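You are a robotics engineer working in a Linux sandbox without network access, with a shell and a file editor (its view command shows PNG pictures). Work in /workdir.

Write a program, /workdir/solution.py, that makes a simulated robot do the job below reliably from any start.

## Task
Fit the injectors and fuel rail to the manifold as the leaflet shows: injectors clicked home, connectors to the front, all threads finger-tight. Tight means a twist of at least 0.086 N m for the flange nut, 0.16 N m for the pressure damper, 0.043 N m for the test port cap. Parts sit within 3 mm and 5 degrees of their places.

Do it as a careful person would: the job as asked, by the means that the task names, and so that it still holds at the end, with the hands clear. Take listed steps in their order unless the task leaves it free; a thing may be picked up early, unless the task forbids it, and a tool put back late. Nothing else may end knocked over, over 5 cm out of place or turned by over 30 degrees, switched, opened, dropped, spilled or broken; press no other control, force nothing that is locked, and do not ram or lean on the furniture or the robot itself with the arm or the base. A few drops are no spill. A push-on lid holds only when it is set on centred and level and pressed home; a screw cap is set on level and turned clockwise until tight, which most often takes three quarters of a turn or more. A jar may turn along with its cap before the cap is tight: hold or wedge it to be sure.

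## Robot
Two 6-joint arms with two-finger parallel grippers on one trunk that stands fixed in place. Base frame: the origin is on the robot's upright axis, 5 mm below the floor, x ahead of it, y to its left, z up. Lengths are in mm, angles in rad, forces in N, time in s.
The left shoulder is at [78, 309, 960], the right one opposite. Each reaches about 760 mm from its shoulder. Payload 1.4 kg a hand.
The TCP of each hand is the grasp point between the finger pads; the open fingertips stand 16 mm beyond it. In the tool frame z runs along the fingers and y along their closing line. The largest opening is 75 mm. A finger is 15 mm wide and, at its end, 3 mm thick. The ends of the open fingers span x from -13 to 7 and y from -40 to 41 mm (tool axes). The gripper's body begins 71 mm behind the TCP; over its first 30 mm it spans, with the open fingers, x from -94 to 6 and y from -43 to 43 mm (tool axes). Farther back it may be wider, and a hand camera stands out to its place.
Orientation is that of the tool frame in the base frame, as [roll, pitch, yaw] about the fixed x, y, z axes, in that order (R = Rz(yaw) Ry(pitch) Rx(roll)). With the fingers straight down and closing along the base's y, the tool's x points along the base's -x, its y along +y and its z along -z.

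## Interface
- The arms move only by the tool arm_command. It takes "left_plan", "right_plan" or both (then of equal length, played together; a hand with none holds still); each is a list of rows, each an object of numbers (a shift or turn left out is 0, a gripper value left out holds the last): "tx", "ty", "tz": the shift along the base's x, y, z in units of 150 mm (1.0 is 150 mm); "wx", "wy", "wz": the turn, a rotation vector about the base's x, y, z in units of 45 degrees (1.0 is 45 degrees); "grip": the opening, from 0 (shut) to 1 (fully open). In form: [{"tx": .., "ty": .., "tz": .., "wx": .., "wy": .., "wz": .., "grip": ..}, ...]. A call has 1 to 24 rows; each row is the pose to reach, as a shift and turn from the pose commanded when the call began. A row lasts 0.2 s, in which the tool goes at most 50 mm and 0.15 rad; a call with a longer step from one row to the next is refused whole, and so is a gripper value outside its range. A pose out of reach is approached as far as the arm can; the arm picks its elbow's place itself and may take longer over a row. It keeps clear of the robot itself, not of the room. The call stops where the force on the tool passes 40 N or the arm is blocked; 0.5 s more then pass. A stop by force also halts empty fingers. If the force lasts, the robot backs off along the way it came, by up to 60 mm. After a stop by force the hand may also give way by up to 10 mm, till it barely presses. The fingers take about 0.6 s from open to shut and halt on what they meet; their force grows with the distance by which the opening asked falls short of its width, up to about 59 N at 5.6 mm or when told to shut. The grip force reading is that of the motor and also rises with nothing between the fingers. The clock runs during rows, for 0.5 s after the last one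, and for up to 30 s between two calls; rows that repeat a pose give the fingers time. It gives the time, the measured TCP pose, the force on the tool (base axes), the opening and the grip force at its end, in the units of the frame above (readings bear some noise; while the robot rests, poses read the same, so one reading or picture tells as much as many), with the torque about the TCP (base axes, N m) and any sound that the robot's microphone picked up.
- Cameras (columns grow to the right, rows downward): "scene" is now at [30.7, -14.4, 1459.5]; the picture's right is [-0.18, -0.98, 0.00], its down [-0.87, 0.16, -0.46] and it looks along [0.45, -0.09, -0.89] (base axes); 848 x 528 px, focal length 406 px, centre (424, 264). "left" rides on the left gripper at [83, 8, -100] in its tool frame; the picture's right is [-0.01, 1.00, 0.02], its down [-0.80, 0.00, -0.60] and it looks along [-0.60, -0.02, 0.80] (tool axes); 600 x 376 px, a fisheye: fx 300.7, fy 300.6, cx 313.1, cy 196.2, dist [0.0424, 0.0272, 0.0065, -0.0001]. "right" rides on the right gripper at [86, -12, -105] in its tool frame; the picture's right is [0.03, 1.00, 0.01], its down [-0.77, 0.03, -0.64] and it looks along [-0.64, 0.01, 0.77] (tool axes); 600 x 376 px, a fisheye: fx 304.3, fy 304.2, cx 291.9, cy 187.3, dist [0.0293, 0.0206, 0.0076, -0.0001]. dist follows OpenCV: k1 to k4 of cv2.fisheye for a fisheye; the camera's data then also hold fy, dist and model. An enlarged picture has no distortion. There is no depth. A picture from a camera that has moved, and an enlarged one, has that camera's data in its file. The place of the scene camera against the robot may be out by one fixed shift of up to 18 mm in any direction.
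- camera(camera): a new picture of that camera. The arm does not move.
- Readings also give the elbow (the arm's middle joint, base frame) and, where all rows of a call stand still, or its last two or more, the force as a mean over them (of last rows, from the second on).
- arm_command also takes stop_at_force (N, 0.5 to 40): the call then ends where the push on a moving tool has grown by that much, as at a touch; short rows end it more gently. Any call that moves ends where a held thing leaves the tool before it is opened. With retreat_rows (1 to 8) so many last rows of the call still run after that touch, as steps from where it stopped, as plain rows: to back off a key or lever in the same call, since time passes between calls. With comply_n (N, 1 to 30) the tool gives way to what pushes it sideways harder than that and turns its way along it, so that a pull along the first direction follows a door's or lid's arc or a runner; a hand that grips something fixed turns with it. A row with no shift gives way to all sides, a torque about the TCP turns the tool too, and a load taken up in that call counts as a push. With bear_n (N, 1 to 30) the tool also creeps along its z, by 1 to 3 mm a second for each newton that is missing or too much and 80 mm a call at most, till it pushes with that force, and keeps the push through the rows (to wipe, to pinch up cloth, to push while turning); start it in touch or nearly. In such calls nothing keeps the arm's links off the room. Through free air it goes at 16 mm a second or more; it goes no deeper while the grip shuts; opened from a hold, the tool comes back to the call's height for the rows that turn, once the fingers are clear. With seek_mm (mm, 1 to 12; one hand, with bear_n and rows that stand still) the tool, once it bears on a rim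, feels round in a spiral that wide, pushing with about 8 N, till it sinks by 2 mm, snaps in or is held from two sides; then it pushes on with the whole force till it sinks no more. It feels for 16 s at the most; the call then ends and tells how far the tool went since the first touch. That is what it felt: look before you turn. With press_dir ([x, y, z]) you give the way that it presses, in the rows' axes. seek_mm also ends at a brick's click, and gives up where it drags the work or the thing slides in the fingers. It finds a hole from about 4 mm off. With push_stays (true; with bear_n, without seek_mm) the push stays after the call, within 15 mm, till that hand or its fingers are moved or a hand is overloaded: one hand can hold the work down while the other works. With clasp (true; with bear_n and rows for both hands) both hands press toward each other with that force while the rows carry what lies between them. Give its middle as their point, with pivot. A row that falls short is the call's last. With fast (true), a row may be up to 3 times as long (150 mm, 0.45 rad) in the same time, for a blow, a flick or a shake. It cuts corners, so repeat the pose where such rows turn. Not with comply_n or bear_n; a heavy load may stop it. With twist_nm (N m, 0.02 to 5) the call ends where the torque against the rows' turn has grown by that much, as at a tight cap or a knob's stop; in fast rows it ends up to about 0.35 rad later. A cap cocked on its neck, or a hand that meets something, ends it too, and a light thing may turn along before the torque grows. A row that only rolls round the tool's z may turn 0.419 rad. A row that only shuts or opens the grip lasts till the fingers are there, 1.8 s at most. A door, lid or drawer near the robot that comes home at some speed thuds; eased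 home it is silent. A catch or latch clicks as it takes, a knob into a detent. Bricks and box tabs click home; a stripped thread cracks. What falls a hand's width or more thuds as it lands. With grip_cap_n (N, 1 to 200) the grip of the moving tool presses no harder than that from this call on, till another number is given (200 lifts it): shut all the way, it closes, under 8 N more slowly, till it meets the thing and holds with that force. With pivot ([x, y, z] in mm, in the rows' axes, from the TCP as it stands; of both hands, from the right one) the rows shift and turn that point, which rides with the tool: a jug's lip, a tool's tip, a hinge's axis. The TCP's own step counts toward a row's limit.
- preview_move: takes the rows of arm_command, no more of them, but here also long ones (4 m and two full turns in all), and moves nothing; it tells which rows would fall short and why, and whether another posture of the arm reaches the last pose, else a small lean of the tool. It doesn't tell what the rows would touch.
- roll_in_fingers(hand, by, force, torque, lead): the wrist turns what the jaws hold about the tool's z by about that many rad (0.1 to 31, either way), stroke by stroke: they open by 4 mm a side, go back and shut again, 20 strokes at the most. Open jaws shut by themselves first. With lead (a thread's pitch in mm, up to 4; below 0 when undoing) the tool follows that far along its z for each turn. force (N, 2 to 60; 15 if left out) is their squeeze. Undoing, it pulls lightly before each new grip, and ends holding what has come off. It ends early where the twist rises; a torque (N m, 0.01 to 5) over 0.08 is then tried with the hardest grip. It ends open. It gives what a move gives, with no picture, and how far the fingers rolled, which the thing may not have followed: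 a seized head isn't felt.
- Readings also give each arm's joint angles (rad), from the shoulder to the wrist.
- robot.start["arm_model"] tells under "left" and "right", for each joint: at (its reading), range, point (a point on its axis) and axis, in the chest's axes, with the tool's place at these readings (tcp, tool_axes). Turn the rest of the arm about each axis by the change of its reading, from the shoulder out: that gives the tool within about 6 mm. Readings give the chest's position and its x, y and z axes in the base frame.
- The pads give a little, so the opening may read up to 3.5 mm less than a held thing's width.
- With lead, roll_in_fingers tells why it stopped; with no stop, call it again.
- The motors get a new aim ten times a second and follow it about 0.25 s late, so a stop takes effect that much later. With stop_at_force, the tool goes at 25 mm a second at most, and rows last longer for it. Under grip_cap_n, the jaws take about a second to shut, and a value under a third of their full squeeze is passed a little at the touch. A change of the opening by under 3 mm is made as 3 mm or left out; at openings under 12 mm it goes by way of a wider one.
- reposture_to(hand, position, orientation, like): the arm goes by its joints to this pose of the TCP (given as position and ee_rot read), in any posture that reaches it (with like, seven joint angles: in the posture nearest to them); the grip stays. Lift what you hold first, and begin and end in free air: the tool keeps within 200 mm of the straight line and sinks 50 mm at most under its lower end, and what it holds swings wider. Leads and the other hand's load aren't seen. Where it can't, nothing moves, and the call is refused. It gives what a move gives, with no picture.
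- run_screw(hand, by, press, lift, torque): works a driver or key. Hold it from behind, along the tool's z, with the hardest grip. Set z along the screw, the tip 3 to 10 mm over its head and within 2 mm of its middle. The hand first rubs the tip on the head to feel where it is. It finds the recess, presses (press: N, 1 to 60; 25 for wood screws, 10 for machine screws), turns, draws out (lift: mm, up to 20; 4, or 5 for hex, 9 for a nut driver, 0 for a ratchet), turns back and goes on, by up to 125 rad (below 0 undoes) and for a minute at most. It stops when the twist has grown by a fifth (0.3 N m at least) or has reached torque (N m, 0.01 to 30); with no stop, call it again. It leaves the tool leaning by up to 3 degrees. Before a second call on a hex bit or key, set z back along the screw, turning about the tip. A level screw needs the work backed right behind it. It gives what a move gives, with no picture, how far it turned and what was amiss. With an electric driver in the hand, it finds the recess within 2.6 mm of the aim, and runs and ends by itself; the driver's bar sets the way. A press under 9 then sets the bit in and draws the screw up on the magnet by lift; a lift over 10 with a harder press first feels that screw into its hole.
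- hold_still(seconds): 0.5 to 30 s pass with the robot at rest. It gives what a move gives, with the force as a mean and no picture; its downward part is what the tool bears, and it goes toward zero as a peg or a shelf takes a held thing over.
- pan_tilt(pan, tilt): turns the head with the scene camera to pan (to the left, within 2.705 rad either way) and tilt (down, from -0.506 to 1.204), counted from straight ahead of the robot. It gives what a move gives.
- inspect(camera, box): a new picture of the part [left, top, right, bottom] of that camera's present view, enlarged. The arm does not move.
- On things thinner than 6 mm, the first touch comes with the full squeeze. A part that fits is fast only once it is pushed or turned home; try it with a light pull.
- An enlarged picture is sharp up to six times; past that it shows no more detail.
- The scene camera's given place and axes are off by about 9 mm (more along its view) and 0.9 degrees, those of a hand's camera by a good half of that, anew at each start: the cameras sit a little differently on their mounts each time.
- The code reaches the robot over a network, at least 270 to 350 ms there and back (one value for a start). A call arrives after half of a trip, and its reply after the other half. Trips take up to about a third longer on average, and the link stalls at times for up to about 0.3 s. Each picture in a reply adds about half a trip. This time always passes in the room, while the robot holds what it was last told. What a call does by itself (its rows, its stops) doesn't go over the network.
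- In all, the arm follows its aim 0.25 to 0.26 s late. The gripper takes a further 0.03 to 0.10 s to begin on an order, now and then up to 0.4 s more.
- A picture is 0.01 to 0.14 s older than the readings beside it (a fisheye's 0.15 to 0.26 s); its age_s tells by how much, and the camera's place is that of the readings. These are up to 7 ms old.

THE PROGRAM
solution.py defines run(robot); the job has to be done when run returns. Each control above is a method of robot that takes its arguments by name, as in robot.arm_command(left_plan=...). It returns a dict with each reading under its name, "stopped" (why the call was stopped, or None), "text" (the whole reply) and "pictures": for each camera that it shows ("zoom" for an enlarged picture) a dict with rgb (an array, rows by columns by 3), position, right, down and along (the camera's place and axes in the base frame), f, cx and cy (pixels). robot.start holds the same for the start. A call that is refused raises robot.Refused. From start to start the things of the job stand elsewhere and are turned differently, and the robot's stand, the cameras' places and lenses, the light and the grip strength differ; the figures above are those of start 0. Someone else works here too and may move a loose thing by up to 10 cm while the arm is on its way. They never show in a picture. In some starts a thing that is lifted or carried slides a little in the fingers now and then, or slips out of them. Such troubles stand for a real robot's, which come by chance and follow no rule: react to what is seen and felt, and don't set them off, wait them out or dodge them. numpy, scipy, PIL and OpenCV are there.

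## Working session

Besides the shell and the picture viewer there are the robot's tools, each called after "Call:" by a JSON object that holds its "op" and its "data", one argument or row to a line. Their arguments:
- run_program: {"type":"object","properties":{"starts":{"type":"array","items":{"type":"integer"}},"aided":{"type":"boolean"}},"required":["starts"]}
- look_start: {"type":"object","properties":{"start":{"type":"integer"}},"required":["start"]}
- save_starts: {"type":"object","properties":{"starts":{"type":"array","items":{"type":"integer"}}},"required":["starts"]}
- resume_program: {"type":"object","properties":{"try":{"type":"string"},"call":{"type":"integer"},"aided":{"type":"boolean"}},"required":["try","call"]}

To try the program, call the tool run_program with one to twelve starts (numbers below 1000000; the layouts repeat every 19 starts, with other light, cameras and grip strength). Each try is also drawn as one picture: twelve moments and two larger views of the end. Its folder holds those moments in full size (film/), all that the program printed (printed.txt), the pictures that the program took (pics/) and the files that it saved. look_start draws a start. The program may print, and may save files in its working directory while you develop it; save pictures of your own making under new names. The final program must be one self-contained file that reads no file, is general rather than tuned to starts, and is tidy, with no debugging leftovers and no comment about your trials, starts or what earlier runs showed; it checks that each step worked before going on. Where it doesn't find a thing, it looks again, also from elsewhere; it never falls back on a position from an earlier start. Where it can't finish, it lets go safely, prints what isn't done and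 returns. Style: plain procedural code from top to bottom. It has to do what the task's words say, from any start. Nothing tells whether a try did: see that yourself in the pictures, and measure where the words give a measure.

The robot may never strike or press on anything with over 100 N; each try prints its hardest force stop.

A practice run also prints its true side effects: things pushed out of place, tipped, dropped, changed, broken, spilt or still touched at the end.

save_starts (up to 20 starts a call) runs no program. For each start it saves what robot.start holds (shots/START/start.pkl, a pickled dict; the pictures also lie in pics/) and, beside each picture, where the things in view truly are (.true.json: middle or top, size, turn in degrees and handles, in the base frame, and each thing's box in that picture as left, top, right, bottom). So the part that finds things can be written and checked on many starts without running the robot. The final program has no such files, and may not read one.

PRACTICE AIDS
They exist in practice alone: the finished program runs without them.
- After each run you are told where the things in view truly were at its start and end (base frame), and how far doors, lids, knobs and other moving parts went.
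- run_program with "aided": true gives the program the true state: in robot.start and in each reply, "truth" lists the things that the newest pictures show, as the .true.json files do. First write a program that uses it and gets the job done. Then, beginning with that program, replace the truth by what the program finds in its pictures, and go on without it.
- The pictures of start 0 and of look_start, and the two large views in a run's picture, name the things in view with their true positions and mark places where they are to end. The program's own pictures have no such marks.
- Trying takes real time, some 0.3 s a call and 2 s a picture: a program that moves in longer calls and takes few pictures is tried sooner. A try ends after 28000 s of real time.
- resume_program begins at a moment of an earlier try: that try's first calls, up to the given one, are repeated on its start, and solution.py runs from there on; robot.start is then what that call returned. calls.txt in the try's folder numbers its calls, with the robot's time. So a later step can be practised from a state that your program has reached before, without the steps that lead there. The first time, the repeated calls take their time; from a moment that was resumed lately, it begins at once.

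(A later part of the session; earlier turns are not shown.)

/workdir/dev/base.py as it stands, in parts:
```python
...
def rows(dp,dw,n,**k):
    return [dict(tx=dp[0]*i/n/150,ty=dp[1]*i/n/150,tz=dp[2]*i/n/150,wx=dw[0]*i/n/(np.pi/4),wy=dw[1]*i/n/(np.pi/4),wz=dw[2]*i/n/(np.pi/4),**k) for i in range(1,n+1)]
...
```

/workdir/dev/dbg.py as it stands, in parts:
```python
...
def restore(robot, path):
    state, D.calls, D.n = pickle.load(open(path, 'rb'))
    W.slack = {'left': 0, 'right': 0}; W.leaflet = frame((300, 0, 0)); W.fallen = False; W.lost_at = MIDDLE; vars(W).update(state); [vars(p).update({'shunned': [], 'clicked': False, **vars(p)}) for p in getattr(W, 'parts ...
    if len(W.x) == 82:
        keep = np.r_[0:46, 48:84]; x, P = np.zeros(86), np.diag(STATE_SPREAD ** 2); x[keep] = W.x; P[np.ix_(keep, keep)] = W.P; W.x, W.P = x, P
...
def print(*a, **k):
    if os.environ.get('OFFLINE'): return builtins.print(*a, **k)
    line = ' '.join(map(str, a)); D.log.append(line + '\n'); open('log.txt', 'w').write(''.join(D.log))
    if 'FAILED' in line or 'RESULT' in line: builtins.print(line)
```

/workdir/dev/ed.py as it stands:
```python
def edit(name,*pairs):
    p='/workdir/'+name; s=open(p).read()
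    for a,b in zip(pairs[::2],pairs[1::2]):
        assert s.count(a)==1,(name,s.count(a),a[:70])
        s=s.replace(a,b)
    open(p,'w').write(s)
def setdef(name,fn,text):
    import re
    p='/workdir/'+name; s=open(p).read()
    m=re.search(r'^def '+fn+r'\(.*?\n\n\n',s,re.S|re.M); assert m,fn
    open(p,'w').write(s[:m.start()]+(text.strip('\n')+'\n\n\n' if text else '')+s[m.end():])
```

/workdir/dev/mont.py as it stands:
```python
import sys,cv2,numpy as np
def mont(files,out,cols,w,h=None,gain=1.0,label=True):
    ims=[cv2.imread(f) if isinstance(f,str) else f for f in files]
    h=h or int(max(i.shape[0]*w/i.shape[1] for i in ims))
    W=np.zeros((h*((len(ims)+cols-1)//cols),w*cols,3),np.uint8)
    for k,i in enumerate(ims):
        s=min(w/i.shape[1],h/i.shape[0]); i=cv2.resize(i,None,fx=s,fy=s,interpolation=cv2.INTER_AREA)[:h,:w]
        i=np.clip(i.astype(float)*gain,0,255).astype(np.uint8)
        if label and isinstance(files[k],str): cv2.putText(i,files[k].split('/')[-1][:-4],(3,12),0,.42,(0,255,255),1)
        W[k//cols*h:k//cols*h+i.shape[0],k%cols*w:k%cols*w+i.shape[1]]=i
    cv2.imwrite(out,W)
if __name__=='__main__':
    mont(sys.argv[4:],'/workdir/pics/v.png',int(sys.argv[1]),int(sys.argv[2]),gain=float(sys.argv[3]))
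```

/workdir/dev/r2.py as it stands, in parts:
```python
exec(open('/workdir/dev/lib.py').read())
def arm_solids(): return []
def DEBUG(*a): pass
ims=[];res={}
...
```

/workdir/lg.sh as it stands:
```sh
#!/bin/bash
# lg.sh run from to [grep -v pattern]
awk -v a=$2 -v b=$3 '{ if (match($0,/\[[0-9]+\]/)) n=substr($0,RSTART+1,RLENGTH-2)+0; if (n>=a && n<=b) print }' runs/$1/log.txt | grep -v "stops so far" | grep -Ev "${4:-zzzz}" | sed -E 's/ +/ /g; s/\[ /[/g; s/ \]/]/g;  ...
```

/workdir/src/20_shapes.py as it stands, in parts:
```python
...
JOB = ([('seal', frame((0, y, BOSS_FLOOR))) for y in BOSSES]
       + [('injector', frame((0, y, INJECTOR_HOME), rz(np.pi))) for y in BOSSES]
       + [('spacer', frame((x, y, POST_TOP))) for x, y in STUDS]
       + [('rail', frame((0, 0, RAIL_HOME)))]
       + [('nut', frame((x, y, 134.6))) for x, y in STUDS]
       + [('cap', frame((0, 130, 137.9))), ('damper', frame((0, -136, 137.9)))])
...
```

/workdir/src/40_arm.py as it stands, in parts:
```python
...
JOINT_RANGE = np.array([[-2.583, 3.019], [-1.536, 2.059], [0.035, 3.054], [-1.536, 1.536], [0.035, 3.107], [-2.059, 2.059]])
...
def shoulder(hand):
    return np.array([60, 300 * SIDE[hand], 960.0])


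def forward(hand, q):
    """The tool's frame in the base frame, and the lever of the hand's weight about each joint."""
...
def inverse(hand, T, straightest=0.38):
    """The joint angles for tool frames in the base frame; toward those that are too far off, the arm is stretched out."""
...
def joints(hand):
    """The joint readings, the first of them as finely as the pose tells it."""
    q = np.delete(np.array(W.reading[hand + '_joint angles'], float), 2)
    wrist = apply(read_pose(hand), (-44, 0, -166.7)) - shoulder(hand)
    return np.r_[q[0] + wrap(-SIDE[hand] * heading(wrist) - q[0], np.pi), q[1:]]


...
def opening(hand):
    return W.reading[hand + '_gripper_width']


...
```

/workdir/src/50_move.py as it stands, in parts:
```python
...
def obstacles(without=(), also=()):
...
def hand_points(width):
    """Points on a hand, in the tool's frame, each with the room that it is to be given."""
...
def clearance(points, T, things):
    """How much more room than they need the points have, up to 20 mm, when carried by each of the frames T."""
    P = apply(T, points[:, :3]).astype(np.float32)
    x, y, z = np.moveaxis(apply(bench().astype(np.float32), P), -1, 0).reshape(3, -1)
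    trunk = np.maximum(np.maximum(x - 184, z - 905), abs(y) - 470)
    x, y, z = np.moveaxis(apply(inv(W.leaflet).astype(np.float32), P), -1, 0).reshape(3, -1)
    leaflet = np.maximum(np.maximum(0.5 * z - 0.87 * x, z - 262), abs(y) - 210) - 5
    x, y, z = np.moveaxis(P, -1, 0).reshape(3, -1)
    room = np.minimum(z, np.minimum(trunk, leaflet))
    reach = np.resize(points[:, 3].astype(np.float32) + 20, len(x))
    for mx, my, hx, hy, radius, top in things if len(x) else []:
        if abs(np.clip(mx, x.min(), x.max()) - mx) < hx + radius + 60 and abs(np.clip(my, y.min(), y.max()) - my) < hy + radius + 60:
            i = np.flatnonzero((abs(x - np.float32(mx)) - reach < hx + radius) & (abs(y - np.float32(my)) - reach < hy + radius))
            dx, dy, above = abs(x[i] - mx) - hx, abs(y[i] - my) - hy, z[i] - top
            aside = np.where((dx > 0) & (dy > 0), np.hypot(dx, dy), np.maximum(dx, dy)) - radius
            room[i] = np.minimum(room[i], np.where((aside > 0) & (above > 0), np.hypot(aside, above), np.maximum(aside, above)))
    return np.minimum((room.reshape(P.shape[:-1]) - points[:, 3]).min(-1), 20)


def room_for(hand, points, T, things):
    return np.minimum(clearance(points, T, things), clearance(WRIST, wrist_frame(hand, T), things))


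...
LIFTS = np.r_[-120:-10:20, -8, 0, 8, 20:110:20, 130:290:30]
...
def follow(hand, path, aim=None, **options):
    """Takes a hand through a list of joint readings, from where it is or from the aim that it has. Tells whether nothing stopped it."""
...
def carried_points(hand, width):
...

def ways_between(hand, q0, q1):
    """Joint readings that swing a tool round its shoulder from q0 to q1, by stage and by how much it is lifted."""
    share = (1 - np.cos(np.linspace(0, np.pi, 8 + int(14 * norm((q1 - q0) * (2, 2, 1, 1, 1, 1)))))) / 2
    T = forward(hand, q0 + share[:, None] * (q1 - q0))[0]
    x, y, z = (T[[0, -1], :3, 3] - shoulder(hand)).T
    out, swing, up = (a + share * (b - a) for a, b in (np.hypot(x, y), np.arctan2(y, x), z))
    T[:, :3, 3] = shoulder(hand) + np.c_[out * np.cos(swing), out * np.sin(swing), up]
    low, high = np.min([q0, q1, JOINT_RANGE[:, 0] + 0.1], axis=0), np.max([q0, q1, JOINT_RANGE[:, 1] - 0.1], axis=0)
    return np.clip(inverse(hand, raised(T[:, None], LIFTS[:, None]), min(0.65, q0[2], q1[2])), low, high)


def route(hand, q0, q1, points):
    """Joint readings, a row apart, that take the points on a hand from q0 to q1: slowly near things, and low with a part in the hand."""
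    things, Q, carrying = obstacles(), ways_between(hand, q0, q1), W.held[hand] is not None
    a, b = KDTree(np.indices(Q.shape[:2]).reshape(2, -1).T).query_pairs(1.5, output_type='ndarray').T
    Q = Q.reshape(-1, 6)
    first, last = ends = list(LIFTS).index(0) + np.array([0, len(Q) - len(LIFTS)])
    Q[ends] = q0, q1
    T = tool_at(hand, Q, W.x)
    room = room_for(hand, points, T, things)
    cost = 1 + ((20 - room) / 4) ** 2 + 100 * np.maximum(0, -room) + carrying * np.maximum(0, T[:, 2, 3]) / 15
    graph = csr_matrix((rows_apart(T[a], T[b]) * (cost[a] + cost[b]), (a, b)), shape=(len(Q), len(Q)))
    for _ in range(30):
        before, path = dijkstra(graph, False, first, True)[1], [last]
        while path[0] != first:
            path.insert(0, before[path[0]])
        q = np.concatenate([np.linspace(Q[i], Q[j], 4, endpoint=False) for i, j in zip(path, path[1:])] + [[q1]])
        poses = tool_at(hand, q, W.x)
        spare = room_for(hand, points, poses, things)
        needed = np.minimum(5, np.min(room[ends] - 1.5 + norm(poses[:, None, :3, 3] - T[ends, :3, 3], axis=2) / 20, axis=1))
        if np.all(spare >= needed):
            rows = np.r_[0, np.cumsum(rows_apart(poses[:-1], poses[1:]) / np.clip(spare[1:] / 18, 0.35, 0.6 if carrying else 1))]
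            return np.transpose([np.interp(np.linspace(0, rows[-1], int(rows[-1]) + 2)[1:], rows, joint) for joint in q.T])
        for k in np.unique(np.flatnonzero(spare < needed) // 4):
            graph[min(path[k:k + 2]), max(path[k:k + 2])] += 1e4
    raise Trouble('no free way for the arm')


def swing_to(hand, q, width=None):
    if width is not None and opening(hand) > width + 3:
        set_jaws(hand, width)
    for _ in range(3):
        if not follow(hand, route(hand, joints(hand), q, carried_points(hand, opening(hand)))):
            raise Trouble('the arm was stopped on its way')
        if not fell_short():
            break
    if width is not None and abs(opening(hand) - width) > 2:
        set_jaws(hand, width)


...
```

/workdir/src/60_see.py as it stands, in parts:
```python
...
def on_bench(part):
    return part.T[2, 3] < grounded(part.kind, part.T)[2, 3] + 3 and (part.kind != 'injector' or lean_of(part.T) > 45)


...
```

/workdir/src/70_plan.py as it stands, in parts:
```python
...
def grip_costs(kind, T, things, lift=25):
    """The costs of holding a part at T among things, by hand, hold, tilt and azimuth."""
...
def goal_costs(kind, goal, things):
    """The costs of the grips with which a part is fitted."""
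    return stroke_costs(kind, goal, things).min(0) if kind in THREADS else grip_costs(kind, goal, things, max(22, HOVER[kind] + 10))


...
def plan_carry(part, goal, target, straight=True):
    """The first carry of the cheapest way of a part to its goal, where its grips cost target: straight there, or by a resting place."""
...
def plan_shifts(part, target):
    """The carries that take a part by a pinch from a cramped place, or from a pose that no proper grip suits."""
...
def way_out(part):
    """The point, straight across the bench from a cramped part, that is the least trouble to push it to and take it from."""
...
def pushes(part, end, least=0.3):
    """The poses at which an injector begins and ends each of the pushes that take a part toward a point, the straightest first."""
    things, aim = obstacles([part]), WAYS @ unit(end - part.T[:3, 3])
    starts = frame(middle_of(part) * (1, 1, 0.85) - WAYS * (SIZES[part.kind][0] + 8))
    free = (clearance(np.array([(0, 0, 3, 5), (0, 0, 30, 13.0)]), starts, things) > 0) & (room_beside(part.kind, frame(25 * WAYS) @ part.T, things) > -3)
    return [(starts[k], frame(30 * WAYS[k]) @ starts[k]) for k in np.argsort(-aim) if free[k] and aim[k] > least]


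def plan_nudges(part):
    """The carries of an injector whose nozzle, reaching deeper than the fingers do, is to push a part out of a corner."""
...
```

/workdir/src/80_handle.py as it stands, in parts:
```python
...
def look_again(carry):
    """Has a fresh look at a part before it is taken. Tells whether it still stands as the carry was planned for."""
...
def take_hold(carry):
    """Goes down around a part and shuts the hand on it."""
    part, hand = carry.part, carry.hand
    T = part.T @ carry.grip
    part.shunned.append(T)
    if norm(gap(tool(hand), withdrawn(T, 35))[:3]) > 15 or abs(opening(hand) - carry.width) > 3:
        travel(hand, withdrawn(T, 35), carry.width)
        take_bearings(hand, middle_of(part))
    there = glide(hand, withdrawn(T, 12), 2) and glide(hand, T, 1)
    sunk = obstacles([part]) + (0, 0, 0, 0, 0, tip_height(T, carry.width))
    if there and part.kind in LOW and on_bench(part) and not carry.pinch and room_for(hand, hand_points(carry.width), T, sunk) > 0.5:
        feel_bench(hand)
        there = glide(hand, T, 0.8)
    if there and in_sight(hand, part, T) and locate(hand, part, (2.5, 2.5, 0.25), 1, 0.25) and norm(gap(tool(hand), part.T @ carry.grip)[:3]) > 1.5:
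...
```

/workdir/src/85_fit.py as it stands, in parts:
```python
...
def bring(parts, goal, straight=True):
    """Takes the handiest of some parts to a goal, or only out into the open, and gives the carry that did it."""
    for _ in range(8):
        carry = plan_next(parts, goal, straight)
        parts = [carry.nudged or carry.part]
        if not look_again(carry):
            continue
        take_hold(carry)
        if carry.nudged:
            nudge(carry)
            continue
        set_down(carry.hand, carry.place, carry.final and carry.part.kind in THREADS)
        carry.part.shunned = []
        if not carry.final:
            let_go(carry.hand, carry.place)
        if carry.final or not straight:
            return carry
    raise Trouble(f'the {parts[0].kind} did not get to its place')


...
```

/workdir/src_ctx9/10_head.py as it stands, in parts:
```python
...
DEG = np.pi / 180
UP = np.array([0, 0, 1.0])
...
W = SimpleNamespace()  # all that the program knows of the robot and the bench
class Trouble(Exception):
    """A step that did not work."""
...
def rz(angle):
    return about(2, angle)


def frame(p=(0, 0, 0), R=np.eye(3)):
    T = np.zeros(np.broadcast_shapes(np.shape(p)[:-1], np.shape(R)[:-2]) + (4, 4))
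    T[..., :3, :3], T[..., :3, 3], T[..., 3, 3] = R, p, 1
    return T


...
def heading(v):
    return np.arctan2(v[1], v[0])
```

```bash
cd /workdir; grep -n "PLAN damper" runs/053_start164/log.txt | cut -c1-170; n=$(grep "PLAN damper" runs/053_start164/log.txt | head -1 | sed -E 's/^\[([0-9]+)\].*/\1/'); ./lg.sh 053_start164 $n $((n+32)); for d in runs/04[2-9]*_start* runs/05*_start*; do s=${d##*start}; if [ $((s%19)) = 12 ] && [ -f $d/log.txt ]; then echo $d; grep -E "PLAN damper|TROUBLE.*damper" $d/log.txt | cut -c1-150; fi; done
```

```text
117:[249] PLAN damper [ 128.01 -123.51   -0.75] -> [  59.97 -240.      0.02] right cost 15.26 width 45 tilts 39 39 az 5 5 SHIFT real 513
119:[254] PLAN damper [ 129.31 -122.53   -2.9 ] -> [  59.89 -239.93    0.08] right cost 14.86 width 45 tilts 41 41 az 6 -34 SHIFT real 526
125:[268] PLAN damper [ 129.81 -122.96   -2.77] -> [  59.89 -239.96    0.07] right cost 16.02 width 45 tilts 41 41 az 7 -23 SHIFT real 548
127:[272] PLAN damper [ 121.6  -106.87   -2.2 ] -> [  59.89 -240.04    0.07] right cost 37.83 width 45 tilts 44 44 az 24 24 SHIFT real 561
129:[275] PLAN damper [ 121.49 -107.03   -1.88] -> [  59.92 -239.94    0.06] right cost 36.83 width 45 tilts 49 49 az 35 -15 SHIFT real 578
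131:[278] PLAN damper [ 120.8  -107.04   -3.24] -> [  59.91 -239.88    0.09] right cost 39.13 width 45 tilts 44 44 az 28 -42 SHIFT real 593
137:[290] PLAN damper [ 120.83 -107.77   -3.61] -> [  59.81 -239.99    0.12] right cost 41.44 width 45 tilts 45 45 az 20 -10 SHIFT real 615
145:[308] PLAN damper [ 120.86 -107.47   -3.12] -> [  59.82 -239.97    0.11] right cost 43.12 width 45 tilts 47 47 az 20 -20 SHIFT real 640
147:[312] PLAN damper [ 119.68 -102.14   -2.98] -> [  59.85 -239.95    0.1 ] right cost 42.54 width 45 tilts 44 44 az 48 8 SHIFT real 654
153:[320] PLAN damper [ 120.15 -102.27   -2.44] -> [   4.92 -240.04    0.05] left cost 40.79 width 45 tilts 44 44 az -30 -10 SHIFT real 679
158:[332] PLAN damper [ 121.37 -104.76   -1.65] -> [  59.96 -239.92    0.05] right cost 41.81 width 45 tilts 44 44 az 20 -20 SHIFT real 709
160:[338] PLAN damper [ 120.34 -103.56   -2.36] -> [  59.84 -239.97    0.1 ] right cost 42.81 width 45 tilts 52 52 az 35 -15 SHIFT real 730
[249] PLAN damper [128.0 -123.5 -0.7] -> [59.9 -240. 0.0] right cost 15.2 width 45 tilts 39 39 az 5 5 SHIFT real 513
 [254] locate damper o40 q=0.7 n=608 [1.3 0.9 -2.1 -0.0 0.2 -2.6] [129.3 -122.5 -2.9]
[254] PLAN damper [129.3 -122.5 -2.9] -> [59.8 -239.9 0.0] right cost 14.8 width 45 tilts 41 41 az 6 -34 SHIFT real 526
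 [257] locate damper o41 q=0.7 n=560 [0.5 -0.4 0.1 -0.0 -0.0 -0.1] [129.8 -122.9 -2.7]
[266] stopped: stopped in row 1 (right hand): the held thing left the tool
[266] shut pad [138.0 -120.9 36.2] F [0.2 0.2 -0.9] w 0.0 g 16.6
Trouble: the fingers did not get a proper hold of the damper
[268] TROUBLE the fingers did not get a proper hold of the damper ['fetch_early:1960', 'bring:1901', 'take_hold:1678']
[268] PLAN damper [129.8 -122.9 -2.7] -> [59.8 -239.9 0.0] right cost 16.0 width 45 tilts 41 41 az 7 -23 SHIFT real 548
 [272] locate damper o42 q=0.6 n=356 [-8.2 16.0 0.5 -0.0 -0.0 9.9] [121.6 -106.8 -2.2]
[272] PLAN damper [121.6 -106.8 -2.2] -> [59.8 -240.0 0.0] right cost 37.8 width 45 tilts 44 44 az 24 24 SHIFT real 561
 [275] locate damper o43 q=0.6 n=488 [-0.1 -0.1 0.3 0.0 -0.0 3.6] [121.4 -107.0 -1.8]
[275] PLAN damper [121.4 -107.0 -1.8] -> [59.9 -239.9 0.0] right cost 36.8 width 45 tilts 49 49 az 35 -15 SHIFT real 578
 [278] locate damper o44 q=0.7 n=566 [-0.6 -0.0 -1.3 -0.0 0.1 6.6] [120.8 -107.0 -3.2]
[278] PLAN damper [120.8 -107.0 -3.2] -> [59.9 -239.8 0.0] right cost 39.1 width 45 tilts 44 44 az 28 -42 SHIFT real 593
 [281] locate damper o45 q=0.7 n=604 [0.0 -0.7 -0.3 -0.1 0.0 0.5] [120.8 -107.7 -3.6]
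runs/042_start69
[314] PLAN damper [ 129.44 -123.08   -0.61] -> [   5.   -279.98   -0.61] right cost 10.07 width 46.2 tilts 41 41 az 6 -34 SHIFT real 597
[321] PLAN damper [ 129.69 -122.47   -2.45] -> [   4.9  -279.94   -2.45] right cost 12.17 width 46.2 tilts 41 41 az 6 -34 SHIFT real 618
[951] PLAN damper [  15.98 -277.51   -0.91] -> [   0.  -136.   137.9] right cost 1.74 width 51 tilts 40 40 az 10 80 final real 1705
[956] PLAN damper [  16.05 -276.68   -1.17] -> [   0.  -136.   137.9] right cost 1.74 width 51 tilts 40 40 az 11 80 final real 1714
runs/043_start88
[457] PLAN damper [ 130.48 -119.99   -0.11] -> [   5. -280.    0.] right cost 12.74 width 45 tilts 42 42 az 13 -27 SHIFT real 761
[462] PLAN damper [ 130.21 -122.76   -2.04] -> [  59.95 -399.95    0.04] right cost 13.81 width 45 tilts 40 40 az 6 -44 SHIFT real 774
[477] TROUBLE the fingers did not get a proper hold of the damper ['fetch_early:1795', 'bring:1714', 'take_hold:1524']
[521] TROUBLE the damper is not where it was left ['fetch_early:1795', 'bring:1716', 'nudge:1688', 'find_again:1647', 'lose:1448']
[534] PLAN damper [ 138.17 -120.32   -2.36] -> [-150.05  199.98    0.04] right cost 11.44 width 45 tilts 41 41 az 16 36 SHIFT real 987
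[1152] PLAN damper [-148.88  206.33   -0.98] -> [   0.  -136.   137.9] right cost 1.80 width 51 tilts 40 40 az 58 80 final real 1995
[1158] PLAN damper [-148.58  206.05   -0.29] -> [   0.  -136.   137.9] right cost 1.80 width 51 tilts 40 40 az 56 80 final real 2004
runs/052_start126
[236] PLAN damper [ 129.93 -122.98   -0.69] -> [  59.99 -240.02    0.02] right cost 13.50 width 45 tilts 42 42 az 7 -53 SHIFT real 461
[981] PLAN damper [  67.74 -236.79   -1.91] -> [   0.  -136.   137.9] right cost 1.76 width 51 tilts 40 40 az 15 80 final real 1929
[996] TROUBLE the damper is not between the fingers ['fit_part:1917', 'bring:1880', 'set_down:1768', 'line_up:1703', 'check_grip:1588', 'lose:1561']
[1029] PLAN damper [ -40.04 -291.55   19.32] -> [  16.08 -425.06   21.92] right cost 8.93 width 46.2 tilts 0 0 az 49 -121 SHIFT real 2004
[1049] PLAN damper [  -5.77 -419.28   20.3 ] -> [   0.  -136.   137.9] right cost 4.20 width 51 tilts 34 64 az -98 90 final real 2034
[1053] PLAN damper [  -7.91 -420.04   19.37] -> [   0.  -136.   137.9] right cost 4.00 width 51 tilts 34 64 az -99 90 final real 2042
[1090] TROUBLE the damper is not to be seen on its thread ['tighten:1958']
[1093] TROUBLE the damper is not to be seen on its thread ['tighten:1958']
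[1096] TROUBLE the damper is not to be seen on its thread ['tighten:1958']
[1099] TROUBLE the damper is not to be seen on its thread ['tighten:1958']
[1102] TROUBLE the damper is not to be seen on its thread ['tighten:1958']
runs/053_start164
[249] PLAN damper [ 128.01 -123.51   -0.75] -> [  59.97 -240.      0.02] right cost 15.26 width 45 tilts 39 39 az 5 5 SHIFT real 513
[254] PLAN damper [ 129.31 -122.53   -2.9 ] -> [  59.89 -239.93    0.08] right cost 14.86 width 45 tilts 41 41 az 6 -34 SHIFT real 526
[268] TROUBLE the fingers did not get a proper hold of the damper ['fetch_early:1960', 'bring:1901', 'take_hold:1678']
[268] PLAN damper [ 129.81 -122.96   -2.77] -> [  59.89 -239.96    0.07] right cost 16.02 width 45 tilts 41 41 az 7 -23 SHIFT real 548
[272] PLAN damper [ 121.6  -106.87   -2.2 ] -> [  59.89 -240.04    0.07] right cost 37.83 width 45 tilts 44 44 az 24 24 SHIFT real 561
[275] PLAN damper [ 121.49 -107.03   -1.88] -> [  59.92 -239.94    0.06] right cost 36.83 width 45 tilts 49 49 az 35 -15 SHIFT real 578
[278] PLAN damper [ 120.8  -107.04   -3.24] -> [  59.91 -239.88    0.09] right cost 39.13 width 45 tilts 44 44 az 28 -42 SHIFT real 593
[290] TROUBLE the hand was stopped short of the damper ['fetch_early:1960', 'bring:1901', 'take_hold:1671']
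[290] PLAN damper [ 120.83 -107.77   -3.61] -> [  59.81 -239.99    0.12] right cost 41.44 width 45 tilts 45 45 az 20 -10 SHIFT real 615
[308] TROUBLE the fingers did not get a proper hold of the damper ['fetch_early:1960', 'bring:1901', 'take_hold:1678']
[308] PLAN damper [ 120.86 -107.47   -3.12] -> [  59.82 -239.97    0.11] right cost 43.12 width 45 tilts 47 47 az 20 -20 SHIFT real 640
[312] PLAN damper [ 119.68 -102.14   -2.98] -> [  59.85 -239.95    0.1 ] right cost 42.54 width 45 tilts 44 44 az 48 8 SHIFT real 654
[320] TROUBLE the hand was stopped short of the damper ['fetch_early:1960', 'bring:1901', 'take_hold:1671']
[320] PLAN damper [ 120.15 -102.27   -2.44] -> [   4.92 -240.04    0.05] left cost 40.79 width 45 tilts 44 44 az -30 -10 SHIFT real 679
[332] TROUBLE the hand was stopped short of the damper ['fetch_early:1960', 'bring:1901', 'take_hold:1671']
[332] PLAN damper [ 121.37 -104.76   -1.65] -> [  59.96 -239.92    0.05] right cost 41.81 width 45 tilts 44 44 az 20 -20 SHIFT real 709
[338] PLAN damper [ 120.34 -103.56   -2.36] -> [  59.84 -239.97    0.1 ] right cost 42.81 width 45 tilts 52 52 az 35 -15 SHIFT real 730
[350] TROUBLE the hand was stopped short of the damper ['fetch_early:1960', 'bring:1901', 'take_hold:1671']
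```

```bash
cd /workdir; cat dev/s1.py; cat > dev/t4.py <<'E'
exec(open('/workdir/dev/lib.py').read())
for run,ck in [('053_start164','04'),('053_start164','end'),('052_start126','04')]:
    restore(SimpleNamespace(start=None),f'/workdir/runs/{run}/ck_{ck}.pkl')
    part=[p for p in W.parts if p.kind=='damper'][0]; part.shunned=[]
    t=time.time(); end=way_out(part); print(run,part.T[:3,3],'end',end,time.time()-t,[ (round(heading((b-a)[:3,3])/DEG)) for a,b in pushes(part,end)])
    things=obstacles([part])
    for start,_ in pushes(part,end)[:3]:
        print('  ',start[:3,3],[grip_costs('injector',frame(s*(end-part.T[:3,3]))@start,things).min().round(1) for s in (0,.5,1)])
    for c in plan_nudges(part): print('  nudge',c.hand,round(c.cost,1))
E
python dev/t4.py; n=$(grep "NUDGE" runs/043_start88/log.txt | head -1 | sed -E 's/^\[([0-9]+)\].*/\1/'); ./lg.sh 043_start88 $n 535 | cut -c1-150
```

```text
exec(open('/workdir/dev/lib.py').read())
for run in sys.argv[1:]:
    restore(SimpleNamespace(start=None),f'/workdir/runs/{run}/ck_04.pkl')
    for part in W.parts:
        if part.kind=='spacer' and part.T[0,3]>100 and abs(part.T[1,3])<200:
            things,end=obstacles([part]),way_out(part)
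            print(run,part.T[:3,3].round(1),'end',end.round(1),'room',room_beside(part.kind,part.T,things).round(1),'hands',W.hands)
            ps=pushes(part,end); print(len(ps),[s[:3,3].round(0) for s,e in ps])
            for c in plan_nudges(part): print('  ',c.hand,round(c.cost,1))
053_start164 [ 128.01 -123.51   -0.75] end [ 148.53 -179.89   -0.75] 5.679048299789429 [-70, -80, -90]
   [118.61 -97.58  15.26] [np.float64(1.6), np.float64(1.6), np.float64(1.6)]
   [123.25 -96.33  15.26] [np.float64(1.6), np.float64(1.6), np.float64(1.6)]
   [128.05 -95.92  15.26] [np.float64(1.6), np.float64(1.6), np.float64(1.6)]
  nudge right 13.5
  nudge left inf
  nudge left inf
  nudge left inf
  nudge right 13.5
  nudge left inf
  nudge left inf
  nudge left inf
  nudge right 13.5
  nudge left inf
  nudge left inf
  nudge left inf
053_start164 [ 119.8  -102.53   -3.01] end [ 119.8  -102.53   -3.01] 1.88016939163208 []
052_start126 [ 129.93 -122.98   -0.69] end [ 140.35 -182.07   -0.69] 5.414825677871704 [-80, -90, -70, -60]
   [125.13 -95.78  15.3 ] [np.float64(1.7), np.float64(1.6), np.float64(1.6)]
   [129.92 -95.36  15.3 ] [np.float64(1.7), np.float64(1.6), np.float64(1.6)]
   [120.48 -97.03  15.3 ] [np.float64(1.6), np.float64(1.6), np.float64(1.5)]
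  nudge right 13.6
  nudge left inf
  nudge left inf
  nudge left inf
  nudge right 13.6
  nudge left inf
  nudge left inf
  nudge left inf
  nudge right 13.6
  nudge left inf
  nudge left inf
  nudge left inf
[377] TROUBLE the hand was stopped short of the cap ['fetch_early:1795', 'bring:1714', 'take_hold:1517']
[377] PLAN injector [42.2 245.3 5.0] -> [144.8 9.8 10.] left cost 12.4 width 27 tilts 48 48 az -5 -0 NUDGE real 630
 [381] locate injector o53 q=0.6 n=454 [-0.4 -1.0 0.0 0.0 -0.1 1.6] [41.8 244.3 5.0]
[387] shut pad [42.8 243.7 66.6] F [-0.4 1.0 2.] w 12.0 g 55.6
 [391] held injector o54 q=0.48/0.4 n=475 [-0.4 -0.2 0.5 2.2 -0.1 1.9] w 12.0 
[391] hover err [-1.7 -1.0 -13.9 0.3 0.5 3.2]
 [395] held injector o55 q=0.48/0.4 n=411 [-0.1 0.1 0.1 -0.0 -0.1 0.2] w 12.0 
[395] hover err [3.9 -1.5 1.3 -0.1 -0.3 0.0]
 [401] held injector o56 q=0.49/0.4 n=435 [-3.3 -0.8 -1. -0.1 0.0 -0.2] w 12.0 
[401] hover err [-1.2 1.6 -6.0 0.3 -0.0 -0.2]
 [404] held injector o57 q=0.50/0.5 n=405 [0.1 0.1 -0.1 -0.2 0.1 -0.0] w 12.0 
[404] hover err [0.6 0.1 1.1 0.0 -0.2 -0.5]
[409] nudged pad [172.0 41.2 73.6] F [-6.1 2.4 -0.6] w 12.0 g 54.9 part [171.5 40.6 12.1] axis [-0.1 0.3]
 [413] held injector o58 q=0.50/0.4 n=480 [-0.1 -0.3 0.1 0.9 -0.2 0.4] w 12.0 
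[413] hover err [-0.2 -3.6 -10.2 0.2 0.0 0.5]
 [417] held injector o59 q=0.50/0.5 n=475 [0.0 -0.0 -0.0 -0.0 0.0 -0.0] w 12.0 
[417] hover err [-0.0 -0.6 -4.7 -0.1 -0.0 0.2]
[418] bear 5 {} pad [2.6 43.1 102.6] F [-5.9 3.4 5.2] w 12.2 g 54.9 part [2.3 42.9 41.1] axis [-0.5 0.3]
[419] bear 1 {} pad [2.5 43.2 103.1] F [-2.7 2.1 3.4] w 12.2 g 55.4 part [2.2 43.0 41.7] axis [-0.5 0.3]
 [423] locate injector o60 q=0.5 n=491 [0.3 0.0 1.4 -0. 0.2 -2.9] [0.3 44.0 42.7]
[423] CHECK injector [0.3 44.0 42.7] tilt [0.2 -0.0] yaw 87.0 TRUE [0.0 52.2] foot 41 yaw 178
 [427] identify cap o61 score=0.6 q=0.6 share=1.0 [172. 52.4 0.1] axis [-0. -0. 1.]
[427] PLAN cap [172. 52.4 0.1] -> [60. 400.0 0.0] left cost 13.8 width 21.8 tilts 50 50 az -63 17 SHIFT real 722
 [430] learn q=0.2 n=323 |x|=2.2 [-1.7 0.2 -0.5 -0.0 0.0 0.3] sd [0.2 0.3 0.4] REJECTED
 [431] locate cap o62 q=0.6 n=193 [-0.1 2.3 0.1 0.0 -0.0 0.] [171.8 54.8 0.3]
 [439] locate cap o63 q=0.7 n=191 [0.6 -0.5 -0.1 -0.1 -0.3 -0.] [172.5 54.2 0.2]
[444] shut pad [174.1 52.9 16.7] F [6.4 -1.2 -0.3] w 13.2 g 23.8
[449] bear 3 {} pad [67.7 402.9 14.8] F [-2.1 0.0 5.] w 13.2 g 24.2 part [66.6 401.5 -1.7] axis [-1.7 -0.3]
[450] bear 1 {} pad [67.7 402.9 14.8] F [-2.8 -0.4 3.3] w 13.2 g 24.1 part [66.6 401.5 -1.7] axis [-1.7 -0.3]
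 [457] identify cap o64 score=0.7 q=0.7 share=1.0 [71.2 403.8 0.8] axis [-0. -0. 1.]
[457] PLAN damper [130.4 -119.9 -0.1] -> [5. -280. 0.] right cost 12.7 width 45 tilts 42 42 az 13 -27 SHIFT real 761
 [462] locate damper o65 q=0.6 n=587 [-0.2 -2.7 -1.9 -0.0 0.2 -6.8] [130.2 -122.7 -2.0]
[462] PLAN damper [130.2 -122.7 -2.0] -> [59.9 -399.9 0.0] right cost 13.8 width 45 tilts 40 40 az 6 -44 SHIFT real 774
 [465] locate damper o66 q=0.5 n=632 [-0.7 0.5 -0.2 -0.1 0.0 -2.1] [129.5 -122.2 -2.2]
[474] shut pad [134.4 -122.2 33.6] F [-2.7 -3.0 2.9] w 26.9 g 1.7
Trouble: the fingers did not get a proper hold of the damper
[477] TROUBLE the fingers did not get a proper hold of the damper ['fetch_early:1795', 'bring:1714', 'take_hold:1524']
[477] PLAN injector [0.3 44.0 42.7] -> [115.7 -98.2 10.] right cost 12.9 width 27 tilts 40 40 az 17 10 NUDGE real 807
 [481] locate injector o67 q=0.5 n=523 [0.0 0.7 -0.0 0.0 0.1 0.5] [0.4 44.8 42.6]
 [486] locate injector o68 q=0.5 n=479 [-2.0 1.5 -0.1 -0.0 0.0 0.2] [-1.6 46.4 42.4]
[489] shut pad [-1.1 46.1 105.9] F [-1.4 -2.1 0.4] w 12.2 g 55.0
 [493] held injector o69 q=0.47/0.4 n=409 [-0.3 0.5 -0.5 -0.2 -0.1 0.2] w 12.2 
[493] hover err [1.5 1.4 -9.6 -0.3 0.1 -0.0]
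 [497] held injector o70 q=0.47/0.4 n=394 [-0.2 -0.0 0.2 -0.2 -0.2 -0.2] w 12.2 
[497] hover err [0.3 -0.2 -4.4 -0.3 0.0 -0.4]
[500] glide force [-1.6 1.8 10.6] short [-1.3 -1.1 -4.1 -0.2 0.2 -0.0] q [0.4 1.1 0.7 0.5 1.7 0.1]
[501] glide force [-6.6 -2.1 11.] short [-2.5 -0.8 -2.8 -0.2 0.9 0.1] q [0.4 1.1 0.8 0.4 1.7 0.1]
[502] nudged pad [138.3 -115.8 76.0] F [-0.8 4.6 10.5] w 12.2 g 54.4 part [139.1 -110.8 13.4] axis [-0.8 -4.5]
 [508] held injector o71 q=0.24/0.4 n=467 [10.7 0.3 -13.7 3.1 14.2 3.6] w 12.2 SLID
[508] hover err [12.2 8.4 -13.3 6.7 -12.6 5.4]
 [511] held injector o72 q=0.48/0.4 n=435 [-0.0 -0.1 0.0 0.7 0.0 0.4] w 12.2 
[511] hover err [0.0 -0.0 -4.4 0.1 -0.0 0.9]
[512] bear 5 {} pad [3.0 -128.5 102.9] F [-5.7 -3.5 6.3] w 12.2 g 54.7 part [2.2 -128.9 41.3] axis [-0.7 -0.6]
[513] bear 1 {} pad [3.0 -128.8 103.5] F [-0.5 -0.7 3.6] w 12.2 g 54.9 part [2.1 -129.2 41.9] axis [-0.7 -0.6]
 [517] locate injector o73 q=0.5 n=453 [0.5 0.6 1.2 -0.4 0.1 -0.4] [0.5 -131.3 42.5]
[517] CHECK injector [0.5 -131.3 42.5] tilt [0.1 0.4] yaw 99.6 TRUE [-1.0 -123.8] foot 41 yaw -170
Trouble: the damper is not where it was left
[521] TROUBLE the damper is not where it was left ['fetch_early:1795', 'bring:1716', 'nudge:1688', 'find_again:1647', 'lose:1448']
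 [523] identify damper o74 score=0.7 q=0.7 share=0.3 [136.2 -120.9 -0.0] axis [0. -0. 1.]
 [523] identify damper o75 score=0.3 q=0.3 share=0.4 [123.4 -144.3 21.2] axis [-0.1 -0.9 -0.1]
 [524] identify damper o76 score=0.3 q=0.3 share=0.9 [-11.0 -211.5 24.1] axis [0.0 0.9 -0.2]
 [526] identify damper o77 score=0.3 q=0.3 share=0.9 [-13.6 171.9 12.9] axis [0. 0.9 0.3]
 [534] identify damper o78 score=0.6 q=0.6 share=1.0 [138.1 -120.3 -2.3] axis [0. 0. 1.]
[534] PLAN damper [138.1 -120.3 -2.3] -> [-150.0 199.9 0.0] right cost 11.4 width 45 tilts 41 41 az 16 36 SHIFT real 987
```

```bash
cd /workdir; cp -r src src_ctx10; cat dev/s5.py; python - <<'E'
exec(open('/workdir/dev/ed.py').read())
edit('src/40_arm.py',"    trunk = np.maximum(np.maximum(x - 184, z - 905), abs(y) - 470)\n","    trunk = np.maximum(np.hypot(np.maximum(0, x - 150), np.maximum(0, abs(y) - 410)) - 34, z - 905)\n")
setdef('src/50_move.py','ways_between','''def ways_between(hand, q0, q1, slant):
    """Joint readings that swing a tool round its shoulder from q0 to q1, by stage and by how much it is lifted, with a slant outward."""
    share = (1 - np.cos(np.linspace(0, np.pi, 8 + int(14 * norm((q1 - q0) * (2, 2, 1, 1, 1, 1)))))) / 2
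    T = forward(hand, q0 + share[:, None] * (q1 - q0))[0]
    x, y, z = (T[[0, -1], :3, 3] - shoulder(hand)).T
    out, swing, up = (a + share[:, None] * (b - a) for a, b in (np.hypot(x, y), np.arctan2(y, x), z))
    outward = rz(swing)[..., 0]
    T[:, :3, 3] = shoulder(hand) + out * outward[:, 0] + up * UP
    low, high = np.min([q0, q1, JOINT_RANGE[:, 0] + 0.1], axis=0), np.max([q0, q1, JOINT_RANGE[:, 1] - 0.1], axis=0)
    return np.clip(inverse(hand, frame(LIFTS[:, None] * (UP + slant * outward)) @ T[:, None], min(0.65, q0[2], q1[2])), low, high)
''')
edit('src/50_move.py','''def route(hand, q0, q1, points):
    """Joint readings, a row apart, that take the points on a hand from q0 to q1: slowly near things, and low with a part in the hand."""
    things, Q, carrying = obstacles(), ways_between(hand, q0, q1), W.held[hand] is not None
''','''def route(hand, q1, slant):
    """Joint readings, a row apart, that take a hand to q1 if there is a way: slowly near things, and low with a part in it."""
    q0, points, things, carrying = joints(hand), carried_points(hand, opening(hand)), obstacles(), W.held[hand] is not None
    Q = ways_between(hand, q0, q1, slant)
''',
'''            return np.transpose([np.interp(np.linspace(0, rows[-1], int(rows[-1]) + 2)[1:], rows, joint) for joint in q.T])
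''','''            return list(zip(*[np.interp(np.linspace(0, rows[-1], int(rows[-1]) + 2)[1:], rows, joint) for joint in q.T]))
''',
'''    raise Trouble('no free way for the arm')
''','''    return []
''',
'''        if not follow(hand, route(hand, joints(hand), q, carried_points(hand, opening(hand)))):
''','''        path = route(hand, q, 0) or route(hand, q, 0.8) or route(hand, q, -0.8)
        if not path:
            raise Trouble('no free way for the arm')
        if not follow(hand, path):
''')
edit('src/80_handle.py',"    part.shunned.append(T)\n","")
edit('src/85_fit.py','''        if not look_again(carry):
            continue
''','''        carry.part.shunned.append(carry.part.T @ carry.grip)
        if not look_again(carry):
            carry.part.shunned.pop()
            continue
''')
E
grep -n "route(\|ways_between(" dev/*.py | head
```

```text
exec(open('/workdir/dev/lib.py').read())
def DEBUG(*a): pass
for n in map(int,sys.argv[1:]):
    restore(SimpleNamespace(start=None),f'/workdir/data/lay{n}.pkl')
    for part in W.parts:
        if not on_bench(part) or part.kind=='rail': continue
        things=obstacles([part]); s=grip_costs(part.kind,part.T,things).min()
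        if s>grip_costs(part.kind,part.T,things[:0]).min()+2 or s>8:
            goal=dict(JOB)[part.kind]; target=goal_costs(part.kind,goal,things); c=plan_carry(part,goal,target,False).cost
            cs=[]
            for seed in range(6):
                W.random=np.random.default_rng(seed); cs.append(min([x.cost for x in plan_shifts(part,target)]+[np.inf]))
            print(n,part.kind,part.T[:2,3].round(),'direct',round(c,1),'pinch',np.round(cs,1),flush=True)
dev/final_v1.py:804:def ways_between(hand, q0, q1):
dev/final_v1.py:814:def route(hand, q0, q1, points):
dev/final_v1.py:816:    things, Q, carrying = obstacles(), ways_between(hand, q0, q1), W.held[hand] is not None
dev/final_v1.py:844:    if not follow(hand, route(hand, joints(hand), q, carried_points(hand, opening(hand)))):
dev/q6.py:11:                try: path=route(hand,q0,q1,carried_points(hand,w))
dev/x2.py:8:    path = route(hand, joints(hand), q, carried_points(hand, opening(hand)))
dev/x_drop.py:10:    path = route(hand, joints(hand), q, carried_points(hand, opening(hand)))
dev/y7.py:13:try: print(len(route(hand,q0,q1,points)))Traceback (most recent call last):
  File "<stdin>", line 2, in <module>
  File "<string>", line 4, in edit
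AssertionError: ('src/40_arm.py', 0, '    trunk = np.maximum(np.maximum(x - 184, z - 905), abs(y) - 470)\n')
```

```bash
cd /workdir; cat dev/x2.py; python - <<'E'
exec(open('/workdir/dev/ed.py').read())
edit('src/50_move.py',"    trunk = np.maximum(np.maximum(x - 184, z - 905), abs(y) - 470)\n","    trunk = np.maximum(np.hypot(np.maximum(0, x - 150), np.maximum(0, abs(y) - 410)) - 34, z - 905)\n")
setdef('src/50_move.py','ways_between','''def ways_between(hand, q0, q1, slant):
    """Joint readings that swing a tool round its shoulder from q0 to q1, by stage and by how much it is lifted, with a slant outward."""
    share = (1 - np.cos(np.linspace(0, np.pi, 8 + int(14 * norm((q1 - q0) * (2, 2, 1, 1, 1, 1)))))) / 2
    T = forward(hand, q0 + share[:, None] * (q1 - q0))[0]
    x, y, z = (T[[0, -1], :3, 3] - shoulder(hand)).T
    out, swing, up = (a + share[:, None] * (b - a) for a, b in (np.hypot(x, y), np.arctan2(y, x), z))
    outward = rz(swing)[..., 0]
    T[:, :3, 3] = shoulder(hand) + out * outward[:, 0] + up * UP
    low, high = np.min([q0, q1, JOINT_RANGE[:, 0] + 0.1], axis=0), np.max([q0, q1, JOINT_RANGE[:, 1] - 0.1], axis=0)
    return np.clip(inverse(hand, frame(LIFTS[:, None] * (UP + slant * outward)) @ T[:, None], min(0.65, q0[2], q1[2])), low, high)
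''')
edit('src/50_move.py','''def route(hand, q0, q1, points):
    """Joint readings, a row apart, that take the points on a hand from q0 to q1: slowly near things, and low with a part in the hand."""
    things, Q, carrying = obstacles(), ways_between(hand, q0, q1), W.held[hand] is not None
''','''def route(hand, q1, slant):
    """Joint readings, a row apart, that take a hand to q1 if there is a way: slowly near things, and low with a part in it."""
    q0, points, things, carrying = joints(hand), carried_points(hand, opening(hand)), obstacles(), W.held[hand] is not None
    Q = ways_between(hand, q0, q1, slant)
''',
'''            return np.transpose([np.interp(np.linspace(0, rows[-1], int(rows[-1]) + 2)[1:], rows, joint) for joint in q.T])
''','''            return list(zip(*[np.interp(np.linspace(0, rows[-1], int(rows[-1]) + 2)[1:], rows, joint) for joint in q.T]))
''',
'''    raise Trouble('no free way for the arm')
''','''    return []
''',
'''        if not follow(hand, route(hand, joints(hand), q, carried_points(hand, opening(hand)))):
''','''        path = route(hand, q, 0) or route(hand, q, 0.8) or route(hand, q, -0.8)
        if not path:
            raise Trouble('no free way for the arm')
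        if not follow(hand, path):
''')
edit('src/80_handle.py',"    part.shunned.append(T)\n","")
edit('src/85_fit.py','''        if not look_again(carry):
            continue
''','''        carry.part.shunned.append(carry.part.T @ carry.grip)
        if not look_again(carry):
            carry.part.shunned.pop()
            continue
''')
edit('dev/x2.py',"route(hand, joints(hand), q, carried_points(hand, opening(hand)))","route(hand, q, 0)")
E
cat > dev/t5.py <<'E'
exec(open('/workdir/dev/lib.py').read())
def DEBUG(*a): pass
for n in map(int,sys.argv[1:]):
    restore(SimpleNamespace(start=None),f'/workdir/data/lay{n}.pkl')
    for part in W.parts:
        if not on_bench(part) or part.kind=='rail': continue
        things=obstacles([part]); s=grip_costs(part.kind,part.T,things).min()
        if s>grip_costs(part.kind,part.T,things[:0]).min()+2 or s>8:
            goal=dict(JOB)[part.kind]; target=goal_costs(part.kind,goal,things); d=plan_carry(part,goal,target,False)
            def room(c): return room_for(c.hand,hand_points(c.width),(part.T@c.grip)[None],things)[0].round(1), room_for(c.hand,hand_points(c.width-7),(part.T@c.grip)[None],things)[0].round(1)
            cs=plan_shifts(part,target); c=min(cs,key=lambda c:c.cost) if cs else None
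            nd=min([x.cost for x in plan_nudges(part)]+[np.inf]) if d.cramped else None
            print(n,part.kind,part.T[:2,3].round(),'direct',round(d.cost,1),room(d),'pinch',c and (round(c.cost,1),room(c)),'nudge',nd,flush=True)
E
python dev/t5.py $(seq 0 18) 2>&1 | sed -E 's/np.float(32|64)//g'
```

```text
X = SimpleNamespace(rnd=None, n=0)
real_swing = swing_to
def swing_to(hand, q, width=None):
    part = W.held[hand]
    if X.rnd is None and part: X.rnd = np.random.default_rng(int(abs(W.x[0]) * 1000))
    if not (part and part.carry.final and X.rnd.random() < DROPS.get(part.kind, 0)): return real_swing(hand, q, width)
    DROPS[part.kind] -= 1
    path = route(hand, joints(hand), q, carried_points(hand, opening(hand)))
    k = int(X.rnd.integers(min(4, len(path) - 1), min(12, len(path)))); w = opening(hand) + 8
    start = read_pose(hand)
    command('arm_command', **{hand + '_plan': [row(gap(start, forward(hand, p)[0]), w if i >= k else None) for i, p in enumerate(path[:k + 3])]})
    set_jaws(hand, 0, 10); X.n += 1; say('XDROP', X.n, part.kind, f'{k}/{len(path)}', apply(tool(hand), PAD).round())
    if len(path) > k + 3: follow(hand, path[k + 3:])
    checkpoint(f'd{X.n:02d}')
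0 spacer [136.  47.] direct inf ((-16.4), (-16.4)) pinch ((39.7), ((-7.1), (-7.0))) nudge 9.628908775490443
8 injector [-100.  271.] direct inf ((-27.2), (-27.2)) pinch ((10.4), ((1.8), (1.9))) nudge inf
8 nut [170. -40.] direct inf ((-104.6), (-104.6)) pinch ((8.3), ((-0.5), (-0.5))) nudge 9.697936026346047
10 spacer [ 120. -118.] direct inf ((-20.9), (-20.9)) pinch ((31.4), ((-5.4), (-6.5))) nudge 9.557245565276217
12 damper [ 130. -122.] direct inf ((-16.1), (-13.5)) pinch ((13.1), ((0.0), (-0.9))) nudge 13.406888971909112
12 cap [155.  22.] direct 7.3 ((-0.5), (-1.4)) pinch ((7.5), ((1.2), (1.2))) nudge 9.268027446119522
14 injector [-78. 262.] direct inf ((-127.6), (-127.6)) pinch ((11.2), ((1.3), (1.3))) nudge inf
16 nut [129. 172.] direct 7.0 ((-0.3), (2.5)) pinch ((6.1), ((0.4), (0.4))) nudge 8.62493931663668
```

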